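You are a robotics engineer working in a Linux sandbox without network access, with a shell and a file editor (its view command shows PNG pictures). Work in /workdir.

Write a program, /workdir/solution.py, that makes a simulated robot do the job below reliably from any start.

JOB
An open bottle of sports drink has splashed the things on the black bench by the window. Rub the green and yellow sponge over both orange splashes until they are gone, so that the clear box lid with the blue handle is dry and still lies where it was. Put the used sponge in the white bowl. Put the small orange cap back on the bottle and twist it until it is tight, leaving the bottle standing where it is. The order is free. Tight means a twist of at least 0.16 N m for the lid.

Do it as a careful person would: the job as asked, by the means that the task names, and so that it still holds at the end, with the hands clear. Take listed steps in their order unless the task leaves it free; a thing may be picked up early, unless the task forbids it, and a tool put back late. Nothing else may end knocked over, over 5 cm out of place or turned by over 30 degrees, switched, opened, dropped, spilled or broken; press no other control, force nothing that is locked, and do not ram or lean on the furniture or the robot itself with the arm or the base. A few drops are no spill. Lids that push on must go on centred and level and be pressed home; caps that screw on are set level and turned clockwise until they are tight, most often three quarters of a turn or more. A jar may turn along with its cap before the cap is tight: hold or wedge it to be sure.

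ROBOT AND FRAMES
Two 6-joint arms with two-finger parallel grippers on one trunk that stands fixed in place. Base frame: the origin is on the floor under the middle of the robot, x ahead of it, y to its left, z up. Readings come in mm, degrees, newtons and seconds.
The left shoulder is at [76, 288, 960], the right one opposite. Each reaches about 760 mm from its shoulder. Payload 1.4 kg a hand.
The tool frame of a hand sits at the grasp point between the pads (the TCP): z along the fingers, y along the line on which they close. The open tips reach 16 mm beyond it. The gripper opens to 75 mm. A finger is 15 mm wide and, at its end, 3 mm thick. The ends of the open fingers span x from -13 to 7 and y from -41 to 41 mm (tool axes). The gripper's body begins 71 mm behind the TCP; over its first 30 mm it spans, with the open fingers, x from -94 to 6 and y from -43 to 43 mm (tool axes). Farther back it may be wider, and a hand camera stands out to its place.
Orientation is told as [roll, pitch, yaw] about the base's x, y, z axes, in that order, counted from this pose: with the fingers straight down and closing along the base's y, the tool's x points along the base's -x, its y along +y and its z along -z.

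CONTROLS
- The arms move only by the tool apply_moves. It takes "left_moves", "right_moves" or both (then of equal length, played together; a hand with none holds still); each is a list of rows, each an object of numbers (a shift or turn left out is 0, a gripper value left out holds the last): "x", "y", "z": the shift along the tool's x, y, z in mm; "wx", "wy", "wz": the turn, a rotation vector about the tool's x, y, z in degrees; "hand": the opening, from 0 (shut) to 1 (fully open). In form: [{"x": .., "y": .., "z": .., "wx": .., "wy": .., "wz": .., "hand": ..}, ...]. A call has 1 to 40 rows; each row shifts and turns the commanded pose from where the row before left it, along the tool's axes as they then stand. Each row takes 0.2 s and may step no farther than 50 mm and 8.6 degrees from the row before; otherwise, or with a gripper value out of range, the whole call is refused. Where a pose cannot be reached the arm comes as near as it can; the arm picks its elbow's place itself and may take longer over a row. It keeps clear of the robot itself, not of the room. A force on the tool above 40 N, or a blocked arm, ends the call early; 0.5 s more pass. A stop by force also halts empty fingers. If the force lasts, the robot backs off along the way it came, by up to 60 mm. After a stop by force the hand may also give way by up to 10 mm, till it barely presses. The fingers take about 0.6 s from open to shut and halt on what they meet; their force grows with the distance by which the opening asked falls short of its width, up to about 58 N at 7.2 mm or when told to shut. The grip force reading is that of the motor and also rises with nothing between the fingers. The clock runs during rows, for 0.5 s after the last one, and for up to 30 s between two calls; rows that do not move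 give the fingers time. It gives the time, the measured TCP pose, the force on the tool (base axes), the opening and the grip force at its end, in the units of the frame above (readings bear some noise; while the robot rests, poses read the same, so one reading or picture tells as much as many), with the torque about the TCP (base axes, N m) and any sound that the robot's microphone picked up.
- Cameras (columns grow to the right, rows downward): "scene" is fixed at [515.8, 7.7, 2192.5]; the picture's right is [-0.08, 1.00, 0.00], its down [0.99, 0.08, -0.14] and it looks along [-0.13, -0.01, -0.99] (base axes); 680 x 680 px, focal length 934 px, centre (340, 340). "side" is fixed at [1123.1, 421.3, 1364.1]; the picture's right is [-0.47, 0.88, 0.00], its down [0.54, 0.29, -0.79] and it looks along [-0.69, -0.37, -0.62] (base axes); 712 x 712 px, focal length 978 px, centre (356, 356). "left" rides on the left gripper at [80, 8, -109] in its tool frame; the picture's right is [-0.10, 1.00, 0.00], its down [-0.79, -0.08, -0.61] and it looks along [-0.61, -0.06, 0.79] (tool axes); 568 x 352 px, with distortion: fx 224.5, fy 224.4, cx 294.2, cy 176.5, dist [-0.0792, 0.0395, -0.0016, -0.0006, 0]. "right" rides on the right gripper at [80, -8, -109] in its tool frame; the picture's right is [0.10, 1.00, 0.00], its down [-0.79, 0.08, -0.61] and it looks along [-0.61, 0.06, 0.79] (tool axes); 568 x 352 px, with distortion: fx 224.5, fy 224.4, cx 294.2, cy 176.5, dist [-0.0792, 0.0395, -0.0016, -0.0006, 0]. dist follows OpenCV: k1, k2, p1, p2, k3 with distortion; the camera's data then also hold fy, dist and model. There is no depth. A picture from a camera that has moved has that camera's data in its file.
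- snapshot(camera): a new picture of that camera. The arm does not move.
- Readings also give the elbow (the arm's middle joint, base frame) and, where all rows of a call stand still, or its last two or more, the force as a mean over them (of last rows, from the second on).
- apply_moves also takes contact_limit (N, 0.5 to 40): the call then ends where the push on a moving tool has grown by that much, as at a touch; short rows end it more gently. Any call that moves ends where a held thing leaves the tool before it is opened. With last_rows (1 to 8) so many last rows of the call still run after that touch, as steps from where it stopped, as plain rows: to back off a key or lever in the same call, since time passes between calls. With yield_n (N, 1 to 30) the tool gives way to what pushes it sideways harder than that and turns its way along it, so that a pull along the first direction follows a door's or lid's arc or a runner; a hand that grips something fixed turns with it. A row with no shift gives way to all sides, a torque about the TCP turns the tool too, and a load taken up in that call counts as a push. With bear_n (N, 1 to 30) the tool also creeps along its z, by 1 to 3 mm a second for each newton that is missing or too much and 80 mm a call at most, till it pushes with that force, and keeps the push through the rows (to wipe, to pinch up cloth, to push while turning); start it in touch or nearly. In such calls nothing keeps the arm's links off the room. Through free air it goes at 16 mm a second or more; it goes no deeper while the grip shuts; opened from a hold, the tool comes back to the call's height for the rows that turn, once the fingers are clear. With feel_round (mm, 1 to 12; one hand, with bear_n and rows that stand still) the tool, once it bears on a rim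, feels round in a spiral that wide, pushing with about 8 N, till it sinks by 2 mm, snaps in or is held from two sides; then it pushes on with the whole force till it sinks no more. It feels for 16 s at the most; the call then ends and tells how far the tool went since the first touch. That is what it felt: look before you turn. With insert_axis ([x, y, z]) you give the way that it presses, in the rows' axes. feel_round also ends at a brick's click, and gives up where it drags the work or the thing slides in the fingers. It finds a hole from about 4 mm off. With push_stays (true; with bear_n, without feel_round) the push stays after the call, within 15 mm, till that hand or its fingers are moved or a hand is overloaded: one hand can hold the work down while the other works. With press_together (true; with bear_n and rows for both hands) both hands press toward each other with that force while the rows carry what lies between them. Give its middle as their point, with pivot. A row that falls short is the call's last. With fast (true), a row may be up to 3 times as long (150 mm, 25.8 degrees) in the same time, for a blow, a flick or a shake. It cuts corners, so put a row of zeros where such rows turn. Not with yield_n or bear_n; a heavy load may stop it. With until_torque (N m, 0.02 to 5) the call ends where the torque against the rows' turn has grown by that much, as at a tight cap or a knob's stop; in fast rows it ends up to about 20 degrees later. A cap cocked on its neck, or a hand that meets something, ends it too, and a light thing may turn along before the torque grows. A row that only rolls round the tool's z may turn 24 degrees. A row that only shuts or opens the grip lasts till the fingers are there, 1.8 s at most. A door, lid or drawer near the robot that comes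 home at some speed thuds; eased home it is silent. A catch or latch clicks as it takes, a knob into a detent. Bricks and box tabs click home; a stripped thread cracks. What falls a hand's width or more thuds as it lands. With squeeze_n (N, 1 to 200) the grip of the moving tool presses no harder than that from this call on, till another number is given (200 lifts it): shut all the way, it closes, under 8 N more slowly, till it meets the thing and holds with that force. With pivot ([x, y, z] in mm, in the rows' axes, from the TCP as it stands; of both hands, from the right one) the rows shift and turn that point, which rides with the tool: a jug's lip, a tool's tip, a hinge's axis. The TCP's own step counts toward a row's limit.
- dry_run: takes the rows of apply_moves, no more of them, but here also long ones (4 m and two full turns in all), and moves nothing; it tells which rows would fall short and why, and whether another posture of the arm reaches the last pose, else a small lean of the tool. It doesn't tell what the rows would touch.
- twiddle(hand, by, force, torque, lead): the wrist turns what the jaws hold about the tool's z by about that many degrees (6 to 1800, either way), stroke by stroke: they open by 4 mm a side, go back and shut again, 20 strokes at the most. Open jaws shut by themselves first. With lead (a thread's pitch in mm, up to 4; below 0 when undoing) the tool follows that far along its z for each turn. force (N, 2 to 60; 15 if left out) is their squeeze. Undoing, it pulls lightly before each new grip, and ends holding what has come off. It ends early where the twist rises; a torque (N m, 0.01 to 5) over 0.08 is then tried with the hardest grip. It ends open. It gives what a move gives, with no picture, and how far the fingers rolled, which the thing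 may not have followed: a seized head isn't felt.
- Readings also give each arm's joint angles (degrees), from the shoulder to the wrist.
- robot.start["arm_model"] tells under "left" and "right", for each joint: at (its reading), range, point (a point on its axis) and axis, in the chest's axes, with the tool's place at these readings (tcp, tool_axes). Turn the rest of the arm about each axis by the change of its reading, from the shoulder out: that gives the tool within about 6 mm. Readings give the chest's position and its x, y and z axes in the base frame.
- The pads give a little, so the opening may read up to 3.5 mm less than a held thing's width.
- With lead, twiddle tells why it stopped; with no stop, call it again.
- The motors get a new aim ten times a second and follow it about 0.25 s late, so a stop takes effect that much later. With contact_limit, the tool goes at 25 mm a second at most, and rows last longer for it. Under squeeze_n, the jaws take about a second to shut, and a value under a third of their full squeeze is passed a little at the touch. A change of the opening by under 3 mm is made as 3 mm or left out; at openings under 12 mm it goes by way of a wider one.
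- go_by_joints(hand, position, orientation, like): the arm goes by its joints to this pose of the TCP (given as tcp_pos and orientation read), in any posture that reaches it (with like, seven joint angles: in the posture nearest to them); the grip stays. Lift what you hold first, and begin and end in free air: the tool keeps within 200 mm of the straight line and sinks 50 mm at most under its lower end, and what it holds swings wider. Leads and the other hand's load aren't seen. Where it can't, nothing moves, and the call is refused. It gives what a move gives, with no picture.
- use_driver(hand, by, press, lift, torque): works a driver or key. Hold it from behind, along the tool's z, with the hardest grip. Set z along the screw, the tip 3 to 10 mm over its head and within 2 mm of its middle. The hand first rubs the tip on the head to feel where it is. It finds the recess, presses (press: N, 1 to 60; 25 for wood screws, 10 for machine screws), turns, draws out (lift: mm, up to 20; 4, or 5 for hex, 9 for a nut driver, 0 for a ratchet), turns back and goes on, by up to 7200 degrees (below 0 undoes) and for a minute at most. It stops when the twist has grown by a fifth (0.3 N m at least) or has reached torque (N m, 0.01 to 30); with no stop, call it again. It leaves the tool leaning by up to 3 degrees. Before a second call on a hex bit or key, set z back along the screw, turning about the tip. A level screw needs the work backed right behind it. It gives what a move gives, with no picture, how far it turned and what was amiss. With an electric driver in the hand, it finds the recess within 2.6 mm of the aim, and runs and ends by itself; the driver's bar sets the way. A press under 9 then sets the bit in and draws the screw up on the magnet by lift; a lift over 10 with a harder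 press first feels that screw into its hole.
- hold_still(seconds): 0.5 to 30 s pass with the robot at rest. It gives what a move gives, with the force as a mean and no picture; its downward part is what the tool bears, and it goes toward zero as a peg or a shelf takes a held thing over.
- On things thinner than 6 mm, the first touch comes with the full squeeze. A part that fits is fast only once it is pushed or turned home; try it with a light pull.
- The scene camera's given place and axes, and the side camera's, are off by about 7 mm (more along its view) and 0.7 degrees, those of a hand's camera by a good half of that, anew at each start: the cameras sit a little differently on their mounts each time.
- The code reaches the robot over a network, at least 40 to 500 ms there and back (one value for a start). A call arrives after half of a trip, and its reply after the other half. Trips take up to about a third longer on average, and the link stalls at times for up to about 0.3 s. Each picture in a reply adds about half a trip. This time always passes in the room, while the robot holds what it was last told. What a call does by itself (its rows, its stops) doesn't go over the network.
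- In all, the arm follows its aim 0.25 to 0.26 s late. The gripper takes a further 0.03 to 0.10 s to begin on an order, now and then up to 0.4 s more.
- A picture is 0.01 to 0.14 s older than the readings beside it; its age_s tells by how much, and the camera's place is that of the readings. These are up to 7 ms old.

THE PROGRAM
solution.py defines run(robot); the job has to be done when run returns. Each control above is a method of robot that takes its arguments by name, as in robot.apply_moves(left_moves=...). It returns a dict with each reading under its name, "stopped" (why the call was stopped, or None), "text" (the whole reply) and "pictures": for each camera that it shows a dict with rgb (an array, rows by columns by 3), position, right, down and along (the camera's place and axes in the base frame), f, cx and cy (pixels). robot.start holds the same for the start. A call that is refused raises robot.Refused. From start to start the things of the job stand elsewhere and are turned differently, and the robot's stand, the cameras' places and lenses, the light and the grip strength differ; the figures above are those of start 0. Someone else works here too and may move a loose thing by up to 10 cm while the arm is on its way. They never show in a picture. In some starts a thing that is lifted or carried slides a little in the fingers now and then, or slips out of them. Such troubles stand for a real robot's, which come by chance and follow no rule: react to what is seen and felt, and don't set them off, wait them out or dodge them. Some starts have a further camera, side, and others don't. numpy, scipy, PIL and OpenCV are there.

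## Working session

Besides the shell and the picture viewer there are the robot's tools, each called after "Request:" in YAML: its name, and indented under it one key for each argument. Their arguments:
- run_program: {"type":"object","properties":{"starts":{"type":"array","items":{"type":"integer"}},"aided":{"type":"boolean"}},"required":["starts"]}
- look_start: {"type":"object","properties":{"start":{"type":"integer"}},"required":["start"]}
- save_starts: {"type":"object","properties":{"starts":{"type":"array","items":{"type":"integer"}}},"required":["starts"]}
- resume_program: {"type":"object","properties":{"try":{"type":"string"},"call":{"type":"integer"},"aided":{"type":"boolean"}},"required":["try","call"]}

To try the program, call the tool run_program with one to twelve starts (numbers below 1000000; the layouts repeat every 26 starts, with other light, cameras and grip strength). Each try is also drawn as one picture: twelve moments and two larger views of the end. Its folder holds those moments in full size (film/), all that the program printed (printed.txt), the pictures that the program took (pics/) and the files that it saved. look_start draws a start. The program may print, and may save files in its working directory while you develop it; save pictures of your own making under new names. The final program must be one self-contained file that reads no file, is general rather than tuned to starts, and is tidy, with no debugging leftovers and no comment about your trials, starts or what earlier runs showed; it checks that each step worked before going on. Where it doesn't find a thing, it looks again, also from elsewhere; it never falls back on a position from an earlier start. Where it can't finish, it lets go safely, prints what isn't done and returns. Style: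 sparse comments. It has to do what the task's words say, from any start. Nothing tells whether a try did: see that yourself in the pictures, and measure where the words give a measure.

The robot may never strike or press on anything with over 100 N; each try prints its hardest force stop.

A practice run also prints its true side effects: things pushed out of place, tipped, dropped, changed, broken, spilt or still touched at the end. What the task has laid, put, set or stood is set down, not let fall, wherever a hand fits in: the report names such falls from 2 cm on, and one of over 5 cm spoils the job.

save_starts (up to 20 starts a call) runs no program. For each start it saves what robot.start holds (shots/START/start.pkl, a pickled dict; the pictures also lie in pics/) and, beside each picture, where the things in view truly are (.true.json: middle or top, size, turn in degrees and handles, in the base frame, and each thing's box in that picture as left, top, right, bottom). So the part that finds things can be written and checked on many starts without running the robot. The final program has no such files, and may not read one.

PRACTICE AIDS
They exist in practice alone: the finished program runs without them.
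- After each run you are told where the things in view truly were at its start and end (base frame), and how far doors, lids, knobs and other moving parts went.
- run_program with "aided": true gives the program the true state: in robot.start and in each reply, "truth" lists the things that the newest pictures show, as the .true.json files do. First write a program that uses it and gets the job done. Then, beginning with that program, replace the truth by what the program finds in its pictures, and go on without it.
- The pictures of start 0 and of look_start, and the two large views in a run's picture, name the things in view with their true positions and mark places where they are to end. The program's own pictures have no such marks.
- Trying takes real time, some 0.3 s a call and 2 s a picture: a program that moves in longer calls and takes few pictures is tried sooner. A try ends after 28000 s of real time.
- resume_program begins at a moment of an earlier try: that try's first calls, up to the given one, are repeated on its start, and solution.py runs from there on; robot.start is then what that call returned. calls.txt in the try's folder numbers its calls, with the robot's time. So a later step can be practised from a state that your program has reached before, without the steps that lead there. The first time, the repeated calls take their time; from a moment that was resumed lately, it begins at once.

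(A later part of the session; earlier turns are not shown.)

```bash
cd /workdir && cat src/a_geo.py src/b_vis.py
```

```text
import cv2
import numpy as np
from scipy.ndimage import gaussian_filter1d, map_coordinates
from scipy.spatial.transform import Rotation

# Lengths in mm, angles in degrees, forces in N; a pose is a 4x4 matrix in the base frame.
BENCH = 440.0
UP = np.array([0.0, 0.0, 1.0])
FINGERS_DOWN = np.diag([-1.0, 1.0, -1.0])
ARM_ROOT = {"left": np.array([60.0, 300.0, 960.0]), "right": np.array([60.0, -300.0, 960.0])}
UPPER_ARM, FOREARM, WRIST_LINK, SHOULDER_OFFSET = 264.0, 252.2, 73.9, 20.0
WRIST_IN_TOOL = np.array([-44.0, 0.0, -166.4])
FULL_OPENING = 75.0


def unit(v):
    return v / (np.linalg.norm(v, axis=-1, keepdims=True) + 1e-12)


def wrap(angle, period=360.0):
    return (angle + period / 2) % period - period / 2


def rot(vector):
    return Rotation.from_rotvec(np.asarray(vector, float), degrees=True).as_matrix()


def rotvec(matrix):
    return Rotation.from_matrix(matrix).as_rotvec(degrees=True)


def pose(position=(0, 0, 0), matrix=None):
    T = np.eye(4)
    T[:3, 3] = position
    if matrix is not None:
        T[:3, :3] = matrix
    return T


def inverse(T):
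    return pose(-T[:3, :3].T @ T[:3, 3], T[:3, :3].T)


def apply(T, points):
    return np.asarray(points, float) @ T[:3, :3].T + T[:3, 3]


def shifted(T, shift):
    return pose(T[:3, 3] + shift, T[:3, :3])


def nudged(T, twist):
    """T turned about its own origin by twist[:3] and shifted by twist[3:], in base axes."""
    return pose(T[:3, 3] + twist[3:], rot(twist[:3]) @ T[:3, :3])


def twist_between(A, B):
    return np.r_[rotvec(B[:3, :3] @ A[:3, :3].T), B[:3, 3] - A[:3, 3]]


def heading(T):
    return np.degrees(np.arctan2(T[1, 0], T[0, 0]))


def lean(yaw, tilt):
    """Tool axes with the fingers leaning by tilt from straight down toward the bearing yaw."""
    return rot([0, 0, yaw]) @ rot([0, -tilt, 0]) @ FINGERS_DOWN


class Posture:
    """The arm's joints for a tool pose."""

    def __init__(self, hand, T):
        x, _, z = T[:3, :3].T
        root, wrist = ARM_ROOT[hand], apply(T, WRIST_IN_TOOL)
        out = unit((wrist - root) * [1, 1, 0])
        side = np.array([-out[1], out[0], 0.0])
        link = unit(z - (z @ side) * side)
        shoulder, knuckle = root + SHOULDER_OFFSET * out, wrist - WRIST_LINK * link
        span = knuckle - shoulder
        self.stretch = np.linalg.norm(span)
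        cosine = (self.stretch ** 2 - UPPER_ARM ** 2 - FOREARM ** 2) / (2 * UPPER_ARM * FOREARM)
        bend = np.arccos(np.clip(cosine, -1, 1))
        rise = np.arctan2(span[2], span @ out) + np.arctan2(
            FOREARM * np.sin(bend), UPPER_ARM + FOREARM * np.cos(bend))
        elbow = shoulder + UPPER_ARM * (np.cos(rise) * out + np.sin(rise) * UP)
        swing = np.cross(side, link)
        pitch = np.arctan2(link @ out, link[2]) % (2 * np.pi)
        self.joints = np.degrees([
            np.arctan2(out[1], out[0]), np.pi / 2 - rise, bend, pitch - np.pi / 2 + rise - bend,
            np.arcsin(z @ side), np.arctan2(x @ np.cross(z, swing), x @ swing)]) + [0, 0, 13.7, -13.7, 0, 0]
        self.axes = np.array([UP, side, side, side, -swing, z])
        self.points = np.array([root, shoulder, elbow, knuckle, wrist, wrist])
        self.tcp = T[:3, 3]

    def jacobian(self):
        return np.vstack([self.axes.T, np.radians(np.cross(self.axes, self.tcp - self.points)).T])

    def reachable(self, stretch=508.0, roll=110.0):
        q = np.abs(self.joints)
        return self.stretch < stretch and q[2] < 165 and q[3] < 82 and q[4] < 75 and q[5] < roll


def circle(radius, z, n=48):
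    a = (np.arange(n) + 0.5) * 2 * np.pi / n
    return np.c_[radius * np.cos(a), radius * np.sin(a), np.full(n, float(z))]


def turned(*profile):
    return np.vstack([circle(radius, z) for radius, z in profile])


def slab(length, width, corner, *heights):
    c = turned(*[(corner, z) for z in heights])
    return c + np.sign(c) * [length / 2 - corner, width / 2 - corner, 0]


def finger_end(side, opening):
    corners = np.array([[4.3, 0, 15.8], [4.3, 2.6, 15.8], [-8, 0, 15.8], [-8, 2.6, 15.8],
                        [4.6, 0, 2], [4.6, 6.0, 2], [-12, 0, 2], [-12, 6.0, 2]])
    return (corners + [0, opening / 2, 0]) * [1, side, 1]


def finger_hull(side, opening):
    corners = np.array([[6, 0, -71], [6, 28, -71], [-80, 0, -71], [-80, 28, -71]])
    return np.vstack([finger_end(side, opening), (corners + [0, opening / 2, 0]) * [1, side, 1]])


CAP_HEIGHT, CAP_RADIUS = 13.0, 15.8
RING_HEIGHT, BOTTLE_HEIGHT, BOTTLE_RADIUS = 196.0, 213.0, 32.0
SPONGE_SIZE = np.array([90.0, 60.0, 32.0])
BOWL_RADIUS, BOWL_HEIGHT = 84.0, 46.0
LID_HEIGHT = 13.0

# For each thing: the convex parts whose outlines show, as (colour, points, samples).
PARTS = {
    "bowl": [("white", turned((BOWL_RADIUS, BOWL_HEIGHT), (76, 30), (66, 15), (46, 0)), 60)],
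    "sponge": [("green", slab(90, 60, 6, 26, 32), 48)],
    "cap": [("orange", turned((CAP_RADIUS, 0), (CAP_RADIUS, 11.8), (CAP_RADIUS - 1.2, CAP_HEIGHT)), 40)],
    "bottle": [("orange", turned((16, RING_HEIGHT - 1.5), (16, RING_HEIGHT + 1.5)), 40)],
    "lid": [("blue", slab(55, 110, 1, 15, 21) + [3, 0, 0], 40), ("grey", slab(212, 336, 34, 0, 10), 60)],
}
TURNS = {"sponge": np.arange(0, 180, 10), "lid": np.arange(0, 360, 10)}


def stencil(name, x, y):
    """How the thing looks from above: (height, colour, picture)."""
    r = np.hypot(x, y)
    if name == "bowl":
        return BOWL_HEIGHT, "white", r < BOWL_RADIUS
    if name == "sponge":
        return SPONGE_SIZE[2], "green", (abs(x) < 45) & (abs(y) < 30)
    if name == "cap":
        return CAP_HEIGHT / 2, "orange", r < CAP_RADIUS
    if name == "bottle":
        return RING_HEIGHT, "orange", np.exp(-((r - 14.8) / 2.2) ** 2)
    return 20.0, "blue", (abs(x - 3) < 27.5) & (abs(y) < 55) & ((x > 16) | (abs(y) > 41))


STENCIL_SIZE = {"bowl": (100, 4.0), "sponge": (66, 3.0), "cap": (27, 1.5), "bottle": (23, 1.0), "lid": (72, 3.0)}


class View:
    """A picture; T is the camera's pose, and for a hand camera `reading` is the tool's as read."""

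    def __init__(self, name, picture, reading=None, opening=None):
        self.name, self.reading, self.opening = name, reading, opening
        self.rgb = np.asarray(picture["rgb"], np.float32)
        self.size = np.array(self.rgb.shape[1::-1])
        u, _, vt = np.linalg.svd(np.array([picture["right"], picture["down"], picture["along"]], float).T)
        self.given = self.T = pose(picture["position"], u @ vt)
        self.f = float(picture["f"])
        self.K = np.array([[self.f, 0, picture["cx"] - 0.5], [0, picture.get("fy", self.f), picture["cy"] - 0.5],
                           [0, 0, 1]])
        self.dist = np.array(picture.get("dist", np.zeros(5)), float)
        self.clear = np.ones(self.rgb.shape[:2], np.uint8)
        r, g, b = cv2.GaussianBlur(self.rgb, (0, 0), 0.6).transpose(2, 0, 1)
        self.colour = {"white": np.minimum(np.minimum(r, g), b), "green": np.minimum(g - r, g - b), "blue": b - r,
                       "orange": r - g, "grey": (r + g + b) / 3, "dark": -r}

    def project(self, points):
        C = apply(inverse(self.T), points)
        depth = np.maximum(C[..., 2], 1e-3)
        x, y = C[..., 0] / depth, C[..., 1] / depth
        r = np.minimum(x * x + y * y, 6.0)
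        k1, k2, p1, p2, k3 = self.dist
        gain = 1 + r * (k1 + r * (k2 + r * k3))
        xy = np.stack([x * gain + 2 * p1 * x * y + p2 * (r + 2 * x * x),
                       y * gain + p1 * (r + 2 * y * y) + 2 * p2 * x * y], -1)
        return np.clip(xy * np.diag(self.K)[:2] + self.K[:2, 2], -1e4, 1e4)

    def rays(self, pixels):
        """Directions in the camera's own axes."""
        xy = cv2.undistortPointsIter(np.asarray(pixels, float).reshape(-1, 1, 2), self.K, self.dist, None, None,
                                     (3, 30, 1e-6)).reshape(-1, 2)
        return unit(np.c_[xy, np.ones(len(xy))])

    def sees(self, points):
        uv = self.project(points)
        return map_coordinates(self.clear, [uv[..., 1], uv[..., 0]], order=0) > 0

    def hide(self, points, margin=3):
        """Mark the pixels behind a convex body as blocked."""
        rim = self.outline(points, 60)[0]
        if len(rim):
            blocked = np.zeros_like(self.clear)
            cv2.fillPoly(blocked, [np.round(self.project(rim)).astype(np.int32)], 1)
            self.clear &= 1 - cv2.dilate(blocked, np.ones((2 * margin + 1,) * 2, np.uint8))

    def sample(self, image, points):
        uv = self.project(points).astype(np.float32)
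        return cv2.remap(image, uv[..., 0], uv[..., 1], cv2.INTER_LINEAR)

    def outline(self, points, count):
        """Points spread along the silhouette of a convex body, and its outward normals in the picture."""
        C = apply(inverse(self.T), points)
        points, C = points[C[:, 2] > 10], C[C[:, 2] > 10]
        if len(points) < 4:
            return np.zeros((0, 3)), np.zeros((0, 2))
        xy = (C[:, :2] / C[:, 2:]).astype(np.float32)
        hull = cv2.convexHull(xy, returnPoints=False)[:, 0]
        hull = np.r_[hull, hull[0]]
        length = np.r_[0, np.cumsum(np.linalg.norm(np.diff(xy[hull], axis=0), axis=1))]
        at = (np.arange(count) + 0.5) / count * length[-1]
        k = np.searchsorted(length, at) - 1
        a, b = points[hull[k]], points[hull[k + 1]]
        rim = a + ((at - length[k]) / (length[k + 1] - length[k]))[:, None] * (b - a)
        along = unit(self.project(rim + 0.01 * (b - a)) - self.project(rim))
        return rim, np.c_[along[:, 1], -along[:, 0]]

    def edges(self, colour, rim, normals, reach):
        """For each rim point the steepest fall of the colour near it, as a plane through the camera."""
        uv, steps = self.project(rim), np.arange(-reach - 2, reach + 2.01, 0.25)
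        line = uv[:, None] + steps[None, :, None] * normals[:, None]
        where = [line[..., 1], line[..., 0]]
        visible = map_coordinates(self.clear, where, order=0).all(1)
        profile = map_coordinates(self.colour[colour], where, order=1, mode="nearest")
        fall = -4 * gaussian_filter1d(profile, 3, axis=1, order=1, mode="nearest")
        k, i = np.argmax(fall[:, 8:-8], 1) + 8, np.arange(len(uv))
        a, b, c = fall[i, k - 1], fall[i, k], fall[i, k + 1]
        typical = np.percentile(b[visible], 75) if visible.any() else 0
        found = visible & (b > max(2.0, 0.3 * typical)) & (b >= a) & (b >= c)
        edge = uv + (steps[k] + 0.125 * (a - c) / np.minimum(a - 2 * b + c, -1e-9))[:, None] * normals
        edge[~found] = self.size / 2
        ray = self.rays(edge)
        plane = unit(np.cross(ray, self.rays(edge + normals[:, ::-1] * [-1, 1]) - ray))
        outward = self.rays(edge + normals) - ray
        return plane / ((plane * outward).sum(1, keepdims=True) + 1e-12), found, visible


class Sight:
    """Edges of one thing in one view: its own points, and the planes in which they were seen."""

    def __init__(self, view, parts, T, reach, keep=None):
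        self.view, self.parts, self.keep = view, parts, keep
        points, planes, self.visible, self.total = [np.zeros((0, 3))], [np.zeros((0, 3))], 0, 0
        for colour, body, count in parts:
            rim, normals = view.outline(apply(T, body), count)
            if keep is not None and len(rim):
                wanted = keep(rim)
                rim, normals = rim[wanted], normals[wanted]
            self.total += len(rim)
            if len(rim):
                plane, found, visible = view.edges(colour, rim, normals, reach)
                points.append(apply(inverse(T), rim[found]))
                planes.append(plane[found])
                self.visible += visible.sum()
        self.points, self.planes = np.vstack(points), np.vstack(planes)

    def misfit(self, T):
        """Pixels by which the outline at T lies outside the edges, and their slope for a twist of T."""
        points = apply(T, self.points)
        ray = points - self.view.T[:3, 3]
        slope = self.planes @ self.view.T[:3, :3].T / np.linalg.norm(ray, axis=1, keepdims=True)
        return (slope * ray).sum(1), np.c_[np.radians(np.cross(points - T[:3, 3], slope)), slope]


def match(view, parts, T, spread, reaches=(6, 4, 2.5, 2, 1.5), keep=None):
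    """Fit a thing's pose to its edges; spread is how far each part of the twist may be off."""
    twist, prior = np.zeros(6), np.diag(1 / np.maximum(spread, 1e-3) ** 2)
    for reach in reaches:
        sight = Sight(view, parts, nudged(T, twist), reach, keep)
        for _ in range(4):
            error, slope = sight.misfit(nudged(T, twist))
            weight = 1 / (1 + (error / max(0.5, reach / 3)) ** 2) / 0.7 ** 2
            twist = twist - np.linalg.solve(slope.T * weight @ slope + prior,
                                            slope.T @ (weight * error) + prior @ twist)
    sight.T = nudged(T, twist)
    sight.good = int((abs(sight.misfit(sight.T)[0]) < 0.9).sum())
    sight.quality = sight.good / max(sight.visible, 0.4 * sight.total, 1)
    return sight


def candidates(view, name, zone, count=3):
    """Places where a thing's stencil matches the picture spread out at the thing's height."""
    half, step = STENCIL_SIZE[name]
    height, colour, _ = stencil(name, 0.0, 0.0)
    x0, x1, y0, y1 = zone
    X, Y = np.meshgrid(np.arange(x0 - half, x1 + half, step), np.arange(y0 - half, y1 + half, step), indexing="ij")
    grid = np.stack([X, Y, np.full_like(X, BENCH + height)], -1)
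    tone = view.colour[colour] if colour == "white" else view.colour[colour] / (view.colour["grey"] + 30) * 150
    plan = view.sample(np.maximum(tone, 0) * view.clear, grid)
    offsets = np.arange(-int(half / step), int(half / step) + 1) * step
    x, y = np.meshgrid(offsets, offsets, indexing="ij")
    turns = TURNS.get(name, [0])
    scores = []
    for turn in turns:
        c, s = np.cos(np.radians(turn)), np.sin(np.radians(turn))
        shape = stencil(name, c * x + s * y, c * y - s * x)[2].astype(np.float32)
        shape -= shape.mean()
        contrast = cv2.matchTemplate(plan, shape, cv2.TM_CCORR) / (shape ** 2).sum()
        likeness = np.maximum(cv2.matchTemplate(plan, shape, cv2.TM_CCOEFF_NORMED), 0)
        scores.append(likeness * np.clip(contrast / 25, 0, 1))
    score, best = np.max(scores, 0), np.argmax(scores, 0)
    found = []
    for _ in range(count):
        i, j = np.unravel_index(np.argmax(score), score.shape)
        if score[i, j] > 0.3:
            place = [X[i, j] - offsets[0], Y[i, j] - offsets[0], BENCH]
            found.append((float(score[i, j]), pose(place, rot([0, 0, turns[best[i, j]]]))))
        cv2.circle(score, (int(j), int(i)), int(half / step), 0, -1)
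    return found
```

```bash
cd /workdir && cat src/c_map.py src/d_arm.py
```

```text
class Unknown:
    """Some numbers to be estimated, with the spread that they are expected to have about zero."""

    def __init__(self, spread):
        self.spread = np.array(spread, float)
        self.value = np.zeros(len(self.spread))


class Place(Unknown):
    """Where a thing stands for as long as nobody moves it."""

    def __init__(self, T):
        super().__init__([0.01, 0.01, 30, 100, 100, 0.4])
        self.first = pose([T[0, 3], T[1, 3], BENCH], rot([0, 0, heading(T)]))

    @property
    def T(self):
        return nudged(self.first, self.value)


class Survey:
    """Bundle adjustment of the things' places, the joints' zero errors and the cameras' mounts."""

    def __init__(self):
        self.joints = {hand: Unknown([1.0, 1.5, 2.5, 3.5, 2.0, 3.0, 0.7, 0.7, 0.7]) for hand in ARM_ROOT}
        self.mounts = {hand: Unknown([0.3, 0.3, 0.3, 3.5, 3.0, 4.0]) for hand in ARM_ROOT}
        self.mounts["scene"] = Unknown([0.5, 0.5, 0.5, 5, 5, 10])
        self.places, self.sights, self.views = {}, [], []

    @staticmethod
    def error_slope(hand, reading):
        """How the tool's true pose follows the joints' zero errors and their sag under the arm's weight."""
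        posture = Posture(hand, reading)
        J = posture.jacobian()
        out = np.cross(posture.axes[1], UP)
        overhang = (apply(reading, [-44, 0, -110]) - posture.points[1:4]) @ out
        return np.c_[J, J[:, 1:4] * (overhang - [400, 200, 0]) / 200]

    def true_pose(self, hand, reading):
        return nudged(reading, self.error_slope(hand, reading) @ self.joints[hand].value)

    def add_view(self, view):
        if view.reading is None:
            view.slack = Unknown([0.01] * 6)
        else:
            view.slack = Unknown([0.15, 0.15, 0.15, 0.8, 0.8, 0.8])
            view.slope = self.error_slope(view.name, view.reading)
        self.views.append(view)
        self.aim(view)

    def aim(self, view):
        mount = self.mounts[view.name].value
        view.T = view.given @ pose(mount[3:], rot(mount[:3]))
        if view.reading is not None:
            view.tool = nudged(view.reading, view.slope @ self.joints[view.name].value + view.slack.value)
            view.T = view.tool @ inverse(view.reading) @ view.T

    def add_sight(self, sight, place):
        """place None stands for the fingers of the view's own hand."""
        sight.place, sight.blur = place, Unknown([0.3])
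        self.sights.append(sight)

    def terms(self, sight):
        """A sight's misfit in pixels and its slope for each unknown."""
        view = sight.view
        T = view.tool if sight.place is None else sight.place.T
        error, slope = sight.misfit(T)

        def about(point):
            return np.c_[slope[:, :3] + np.radians(np.cross(T[:3, 3] - point, slope[:, 3:])), slope[:, 3:]]

        camera_axes = np.kron(np.eye(2), view.T[:3, :3])
        slopes = [(self.mounts[view.name], -about(view.T[:3, 3]) @ camera_axes),
                  (sight.blur, np.ones((len(error), 1)))]
        if sight.place is not None:
            slopes.append((sight.place, slope))
            if view.reading is not None:
                by_tool = -about(view.tool[:3, 3])
                slopes += [(view.slack, by_tool), (self.joints[view.name], by_tool @ view.slope)]
        return error + sight.blur.value, slopes

    def solve(self, tolerances=(3, 1.5, 0.7, 0.7)):
        for tolerance in tolerances:
            terms = [self.terms(sight) for sight in self.sights]
            unknowns = list(dict.fromkeys(unknown for _, slopes in terms for unknown, _ in slopes))
            if not unknowns:
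                return
            ends = np.cumsum([len(unknown.value) for unknown in unknowns])
            index = {unknown: np.arange(end - len(unknown.value), end) for unknown, end in zip(unknowns, ends)}
            prior = 1 / np.concatenate([unknown.spread for unknown in unknowns]) ** 2
            normal, pull = np.diag(prior), prior * np.concatenate([unknown.value for unknown in unknowns])
            for error, slopes in terms:
                at = np.concatenate([index[unknown] for unknown, _ in slopes])
                slope = np.hstack([part for _, part in slopes])
                weight = 1 / (1 + (error / tolerance) ** 2) / 0.8 ** 2
                normal[np.ix_(at, at)] += slope.T * weight @ slope
                pull[at] += slope.T @ (weight * error)
            step = np.linalg.solve(normal, pull)
            for unknown in unknowns:
                unknown.value = unknown.value - step[index[unknown]]
            for view in self.views:
                self.aim(view)


JOINT_PLAY = np.array([0.13, 0.7, 0.33, 0.22, 0.22, 0.22])
JOINT_STIFFNESS = np.radians([80.0, 80.0, 80.0, 10.0, 10.0, 10.0])


def line(A, B, step=30.0, turn=5.0):
    """Poses from A to B, easing out toward the end."""
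    twist = twist_between(A, B)
    count = int(np.ceil(max(np.linalg.norm(twist[3:]) / step, np.linalg.norm(twist[:3]) / turn, 1e-3)))
    shares = np.cumsum([1.0] * count + ([0.6, 0.3, 0.1] if count > 1 else [0.3]))
    return [nudged(A, twist * share / shares[-1]) for share in shares]


class Arm:
    """Moves one arm in true poses, allowing for its reading errors and for the friction in its joints."""

    def __init__(self, robot, hand, survey):
        self.robot, self.hand, self.survey = robot, hand, survey
        self.note(robot.start)
        self.command = self.reading
        self.mount = inverse(self.reading) @ View(hand, robot.start["pictures"][hand]).given
        self.last_view, self.bend = None, np.zeros(6)

    def note(self, reply):
        self.reply = reply
        turn = Rotation.from_euler("xyz", reply[self.hand + "_orientation"], degrees=True).as_matrix()
        self.reading = pose(reply[self.hand + "_tcp_pos"], turn @ FINGERS_DOWN)
        self.opening = reply[self.hand + "_opening"]
        self.force = np.array(reply[self.hand + "_contact_force"])

    def true(self, reading):
        T = self.survey.true_pose(self.hand, reading)
        if self.last_view is None:
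            return T
        away = np.linalg.norm(twist_between(self.last_view.reading, reading) * [3, 3, 3, 1, 1, 1])
        return nudged(T, self.last_view.slack.value * np.exp(-(away / 120) ** 2))

    @property
    def T(self):
        return self.true(self.reading)

    def as_read(self, T):
        reading = T
        for _ in range(4):
            reading = nudged(reading, twist_between(self.true(reading), T))
        return reading

    def joints(self, reading):
        return Posture(self.hand, reading).joints

    def send(self, commands, opening=None, **options):
        rows = []
        for command in commands:
            step = inverse(self.command) @ command
            rows.append(dict(zip(("x", "y", "z", "wx", "wy", "wz"), map(float, np.r_[step[:3, 3], rotvec(step[:3, :3])]))))
            self.command = command
        if opening is not None:
            rows[0]["hand"] = float(np.clip(opening / FULL_OPENING, 0, 1))
        self.note(self.robot.apply_moves(**{self.hand + "_moves": rows}, **options))
        return self.reply["stopped"]

    def follow(self, readings, play=JOINT_PLAY, push=(0, 0, 0), **options):
        """Lead each joint by its play, so that it arrives in spite of its friction, and by its share of the push."""
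        at, aim = self.joints(self.reading), self.joints(self.command) - self.bend
        commands, bend = [], self.bend
        for k, reading in enumerate(readings):
            posture = Posture(self.hand, reading)
            J = posture.jacobian()
            moving = abs(posture.joints - at) > 0.04
            aim = np.where(moving, posture.joints + play * np.sign(posture.joints - at), aim)
            at = np.where(moving, posture.joints, at)
            wanted = np.degrees(J[3:].T @ push) / 1000 / JOINT_STIFFNESS
            self.bend = bend + (wanted - bend) * min(1, (k + 1) / min(4, len(readings)))
            commands.append(nudged(reading, J @ (aim + self.bend - posture.joints)))
        for k in range(0, len(commands), 40):
            stopped = self.send(commands[k:k + 40], **options)
            if stopped:
                return stopped
        return None

    def move(self, T, step=30.0, **options):
        return self.follow(line(self.reading, self.as_read(T), step), **options)

    def settle(self, T, tolerance=1.0, tries=6):
        """Creep to T, pulling a little harder on the joints that stick."""
        goal, play = self.as_read(T), JOINT_PLAY
        for _ in range(tries):
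            off = twist_between(self.reading, goal)
            if np.linalg.norm(off[3:]) < tolerance and np.linalg.norm(off[:3]) < tolerance:
                return True
            before = self.joints(self.reading)
            self.follow(line(self.reading, goal, 3.0, 1.0), play)
            wanted, moved = self.joints(goal) - before, self.joints(self.reading) - before
            play = np.where((abs(wanted) > 0.06) & (abs(moved) < 0.4 * abs(wanted)), play + 0.1, JOINT_PLAY)
        return False

    def grip(self, opening, **options):
        self.send([self.command], opening, **options)

    def look(self):
        picture = self.robot.snapshot(camera=self.hand)["pictures"][self.hand]
        view = View(self.hand, picture, opening=self.opening)
        view.reading = self.reading = view.given @ inverse(self.mount)
        self.survey.add_view(view)
        self.last_view = view
        return view
```

```bash
cd /workdir && cat src/e_room.py src/f_see.py dev/dbg.py dev/build.sh dev/e4.py
```

```text
def hand_spheres(hand, opening):
    """Rows of centre and radius that cover the hand, in the tool frame."""
    spheres = []
    for side in (-1, 1):
        y = side * opening / 2
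        for share in np.linspace(0, 1, 7):
            z, radius = 13 - 84 * share, 3 + 7 * share
            for x in np.linspace(2 - 6 * share, -6 - 68 * share, 5):
                spheres.append([x, y + side * (radius - 1), z, radius])
    spheres += [[x, y, -88, 18] for x in (-10, -33, -55, -78) for y in (-32, 0, 32)]
    spheres += [[-44, 0, z, 36] for z in (-115, -140, -166)]
    camera = np.array([88, 8 if hand == "left" else -8, -119])
    spheres += [[*camera, 22]] + [[*(camera + ([-20, 0, -100] - camera) * share), 10] for share in (0.25, 0.45, 0.65)]
    return np.array(spheres, float)


def arm_spheres(hand, T, opening):
    spheres = hand_spheres(hand, opening)
    joints = Posture(hand, T).points
    links = np.vstack([np.linspace(joints[2], joints[3], 5), joints[3:5]])
    return np.vstack([apply(T, spheres[:, :3]), links]), np.r_[spheres[:, 3], np.full(len(links), 40.0)]


def box_distance(points, half):
    outside = abs(points) - half
    return np.linalg.norm(np.maximum(outside, 0), axis=1) + np.minimum(outside.max(1), 0)


def distance_to(name, points):
    """Rough distance from points in a thing's frame to the thing."""
    r, z = np.hypot(points[:, 0], points[:, 1]), points[:, 2]
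    if name == "bottle":
        width = np.interp(z, [145, 190], [BOTTLE_RADIUS, 17])
        return box_distance(np.c_[r - width + 32, z], [32, BOTTLE_HEIGHT + 3])
    if name == "bowl":
        return box_distance(np.c_[r, z], [BOWL_RADIUS + 1, BOWL_HEIGHT + 1])
    if name == "sponge":
        return box_distance(points, SPONGE_SIZE * [0.5, 0.5, 1])
    if name == "cap":
        return box_distance(np.c_[r, z], [CAP_RADIUS, CAP_HEIGHT])
    return box_distance(points, [106, 168, 21])


def clearance(hand, T, opening, things):
    """The least gap between the arm at T and the things, given as poses by name."""
    centres, radii = arm_spheres(hand, T, opening)
    raised = (centres - T[:3, 3]) @ T[:3, 2] < -60
    gap = (centres[raised, 2] - radii[raised]).min() - BENCH
    for name, place in things.items():
        gap = min(gap, (distance_to(name, apply(inverse(place), centres)) - radii).min())
    return gap


def cap_grasp(cap, yaw, tilt):
    """The tool pose that has the pads on the cap's sides and the fingertips just clear of the bench."""
    T = pose(cap[:3, 3], lean(yaw, tilt))
    tip = finger_end(1, 0)[[0, 2]] @ T[:3, :3].T
    height = 3.0 - tip[:, 2].min()
    pad = T[:3, :3] @ [-2.5, 0, 15.8 - 5.0]
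    return shifted(T, [-pad[0], -pad[1], height])


BENCH_ZONE = (260, 700, -480, 480)
PERIOD = {"sponge": 180.0, "lid": 360.0}


class Lookout:
    """Finds the things in pictures and keeps the survey up to date."""

    def __init__(self, robot):
        self.robot, self.survey = robot, Survey()
        self.arms = {hand: Arm(robot, hand, self.survey) for hand in ARM_ROOT}
        self.held = {}

    def where(self, name):
        return self.survey.places[name].T

    def picture(self, arm):
        view = arm.look()
        for side in (-1, 1):
            view.hide(apply(view.tool, finger_hull(side, view.opening)))
        if arm.hand in self.held:
            name, grip = self.held[arm.hand]
            view.hide(apply(view.tool @ grip, PARTS[name][0][1]), 2)
        return view

    def measure_fingers(self, arm):
        view = arm.look()
        parts = [("dark", finger_end(side, view.opening), 40) for side in (-1, 1)]

        def tips(rim):
            own = apply(inverse(view.tool), rim)
            return (own[:, 2] > 4) & (own[:, 0] > -6)

        sight = match(view, parts, view.tool, np.array([0, 0, 0, 4, 4, 4]), (8, 6, 4, 2.5, 2, 1.5), tips)
        P('fingers', arm.hand, view.opening, sight.quality, sight.good)
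        if sight.quality > 0.6:
            self.survey.add_sight(sight, None)
            self.survey.solve()

    def find(self, view, name, tolerance):
        """The best sight of a thing in the view, and whether it is where it was."""
        place = self.survey.places.get(name)
        if place is not None:
            sight = match(view, PARTS[name], place.T, np.array([1, 1, 3, 3, 3, 3.0]))
            P('    pred', name, round(sight.quality, 2), sight.good, sight.visible, np.round(twist_between(place.T, sight.T), 1))
            if sight.quality > 0.6 and tolerance < 30:
                return sight, True
        best = None
        for score, guess in candidates(view, name, BENCH_ZONE, 2):
            sight = match(view, PARTS[name], guess, np.array([2, 2, 8, 10, 10, 10.0]))
            stayed = place is not None and np.linalg.norm((guess - place.T)[:2, 3]) < tolerance
            merit = score * sight.quality + 0.15 * stayed
            P('    cand', name, round(score, 2), round(sight.quality, 2), np.round(guess[:2, 3]), stayed)
            if merit > 0.55 and (best is None or merit > best[0]):
                best = merit, sight, stayed
        return best[1:] if best else (None, False)

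    def observe(self, view, names):
        practised = len({s.view for s in self.survey.sights if s.view.name == view.name and s.place}) >= 3
        seen = []
        for name in names:
            sight, stayed = self.find(view, name, 15 if practised else 80)
            if sight is None:
                continue
            if not stayed:
                P('  NEW PLACE', name, np.round(sight.T[:3, 3]))
                self.survey.places[name] = Place(sight.T)
            turn = heading(sight.T) - heading(self.where(name))
            if name in PERIOD:
                turn -= wrap(turn, PERIOD[name])
            sight.points = sight.points @ rot([0, 0, turn]).T
            self.survey.add_sight(sight, self.survey.places[name])
            seen.append(name)
        self.survey.solve()
        return seen

    def look(self, arm, *names):
        return self.observe(self.picture(arm), names or PARTS)

    def look_from_above(self):
        view = View("scene", self.robot.snapshot(camera="scene")["pictures"]["scene"])
        self.survey.add_view(view)
        return self.observe(view, PARTS)


import pickle,glob,time
np.set_printoptions(linewidth=200,suppress=True)
LOG=open('log.txt','w')
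RESUME=None
def P(*a): print(*a,file=LOG); LOG.flush()
def records(d):
    f=open(f'/workdir/runs/{d}/rec.pkl','rb'); out=[]
    while True:
        try: out.append(pickle.load(f))
        except EOFError: break
    for n,k,r in out:
        for c,p in r['pictures'].items():
            if 'png' in p: p['rgb']=cv2.imdecode(p['png'],1)
    if 'rgb' not in out[0][2]['pictures']['scene']:
        files=[x for x in sorted(glob.glob(f'/workdir/runs/{d}/pics/*.png')) if '/000_' not in x]
        for c,p in out[0][2]['pictures'].items(): p['rgb']=cv2.imread(f'/workdir/runs/{d}/pics/000_{c}.png')[...,::-1]
        for n,k,r in out[1:]:
            for c,p in r['pictures'].items(): p['rgb']=cv2.imread(files.pop(0))[...,::-1]
    return out
class Spy:
    def __init__(s,robot):
        s.r=robot; s.Refused=getattr(robot,'Refused',RuntimeError); s.truth={}; s.n=0; s.watch=[]
        s.old=records(RESUME[0])[:RESUME[1]+1] if RESUME else []
        s.start=s.old[0][2] if s.old else robot.start
        s.rec=open('rec.pkl','wb'); s.see(s.start); s.keep('start',{},s.start)
    def keep(s,name,k,r):
        r=dict(r); r['pictures']={c:{**{a:b for a,b in p.items() if a!='rgb'},'png':cv2.imencode('.png',np.asarray(p['rgb'],np.uint8))[1]} for c,p in r.get('pictures',{}).items()}
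        pickle.dump((name,k,r),s.rec); s.rec.flush()
    def see(s,r):
        for t in r.get('truth') or []: s.truth[t['name']]=t
    def __getattr__(s,name):
        def call(**k):
            s.n+=1
            if s.n<len(s.old):
                assert s.old[s.n][0]==name,(s.n,name,s.old[s.n][0]); r=s.old[s.n][2]
            else: r=getattr(s.r,name)(**k)
            s.see(r); s.keep(name,k,r)
            if name=='snapshot': P(f'#{s.n} snap',k['camera'])
            else:
                h=k.get('hand') or ('left' if 'left_moves' in k else 'right')
                opts={a:(np.round(b,2).tolist() if isinstance(b,(list,float)) else b) for a,b in k.items() if not a.endswith('_moves')}
                n=len(k.get(h+'_moves',[]))
                extra=[l for l in r['text'].split('\n') if not l.startswith(('left_','right_','chest','time')) and 'joints allow' not in l]
                tr=[(*t['centre'],t.get('yaw'),t.get('tilt')) for t in [s.truth.get(n) for n in s.watch] if t]
                tr=' '.join('('+','.join('%g'%x for x in t if x is not None)+')' for t in tr)
                f=lambda v:'['+' '.join('%g'%x for x in v)+']'
                if h+'_tcp_pos' in r:
                    P(f'#{s.n}',name if name!='apply_moves' else '',h[0],n,opts or '','t%.0f'%r['time'],f(r[h+'_tcp_pos']),f(r[h+'_orientation']),'F',f(r[h+'_contact_force']),'M',f(r[h+'_wrist_torque']),'op',r[h+'_opening'],r[h+'_grasp_force'],'STOP '+str(r['stopped']) if r['stopped'] else '',tr,extra or '')
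            return r
        return call
    def t(s,name): 
        t=s.truth.get(name); return t and (t.get('centre'),t.get('yaw'))
#!/bin/bash
cd /workdir; cat "$@" > solution.py; python -m py_compile solution.py && wc -l solution.py
def survey_arm(L,hand):
    a=L.arms[hand]; m=np.array([1,1 if hand=='right' else -1,1]); s=m[1]
    a.move(pose(np.array([430,-250,830])*m,lean(0,25)))
    for o in (75,30):
        a.grip(o); L.measure_fingers(a)
    a.grip(75)
    for p,y,t in [([400,-150,800],0,-20),([400,-150,800],70,0),([400,-150,800],-50,0),([420,-230,760],0,10)]:
        a.move(pose(np.array(p)*m,lean(y*s,t))); P(L.look(a))
def report(L,robot):
    N=dict(bowl='plastic bowl',sponge='sponge',bottle='orange sports drink bottle',cap='lid',lid='box lid')
    P('places',{n:np.round(p.T[:3,3],1).tolist() for n,p in L.survey.places.items()})
    P('truth',{n:robot.t(N[n]) for n in N})
    for h in ARM_ROOT: P(h,np.round(L.survey.joints[h].value,1),np.round(L.survey.mounts[h].value,1))
def held_cap(L,a,grip):
    v=a.look()
    for side in(-1,1): v.hide(apply(v.tool,finger_hull(side,v.opening)),1)
    s=match(v,PARTS['cap'],v.tool@grip,np.array([3,3,0,2,2,2.]))
    g=inverse(v.tool)@s.T
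    P('held',round(s.quality,2),s.good,np.round(g[:3,3],2),np.round(g[:3,2],3),'was',np.round(grip[:3,3],2),np.round(grip[:3,2],3))
    return g,v
def run(robot):
    robot=Spy(robot); L=Lookout(robot); a=L.arms['right']; l=L.arms['left']
    l.move(pose([330,330,850],lean(0,0)))
    survey_arm(L,'right'); report(L,robot)
    things={n:L.where(n) for n in('bottle','bowl')}
    opts=[]
    for tilt in range(0,45,5):
        for yaw in range(-120,121,10):
            G=cap_grasp(L.where('cap'),yaw,tilt)
            if Posture('right',a.as_read(G)).reachable(500):
                c=min(clearance('right',shifted(G,[0,0,h]),55,things) for h in(0,30,60,100,150,200))
                opts.append((min(c,30)-.2*tilt-.02*abs(yaw),c,yaw,tilt))
    _,c,yaw,tilt=max(opts); P('grasp',c,yaw,tilt)
    G=lambda h:shifted(cap_grasp(L.where('cap'),yaw,tilt),[0,0,h])
    a.move(G(310),opening=55)
    for h in(120,30):
        a.move(G(h)); L.look(a,'cap','bottle','bowl'); P('slack',np.round(a.last_view.slack.value,1))
    a.move(G(0),step=5); a.settle(G(0)); L.look(a,'cap'); P('slack',np.round(a.last_view.slack.value,1),'off',np.round(twist_between(a.T,G(0)),1))
    a.settle(G(0))
    a.grip(0,squeeze_n=25)
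    grip=inverse(a.T)@L.where('cap'); grip[1,3]=0
    grip,_=held_cap(L,a,grip)
    report(L,robot)
    a.move(shifted(a.T,[0,0,20]),step=8); a.move(G(310))
    grip,_=held_cap(L,a,grip); L.held['right']=('cap',grip)
    def over(h,yw): 
        T=pose([0,0,0],lean(yw,tilt)); return shifted(T,L.where('bottle')[:3,3]+[0,0,BOTTLE_HEIGHT+h]-apply(T,grip[:3,3]))
    a.move(over(80,60))
    for yw in (60,-40,10):
        a.move(over(25,yw)); L.look(a,'bottle'); P('slack',np.round(a.last_view.slack.value,1)); report(L,robot)
    a.move(over(5,10),step=5); a.settle(over(5,10)); L.look(a,'bottle'); P('slack',np.round(a.last_view.slack.value,1),np.round(twist_between(a.T,over(5,10)),1)); report(L,robot)
    a.settle(over(5,10))
    for h in (2,-1,-4,-7,-10,-13):
        a.move(over(h,10),step=2); P('off',h,np.round(twist_between(a.T,over(0,10)),1))
        robot.snapshot(camera='right'); P(robot.t('lid'),robot.t('orange sports drink bottle'))
    pickle.dump((a.command,a.reading,a.T,grip,L.where('bottle')),open('state.pkl','wb'))
    P(robot.truth['lid'],robot.truth['orange sports drink bottle'])
    robot.snapshot(camera='side')
```

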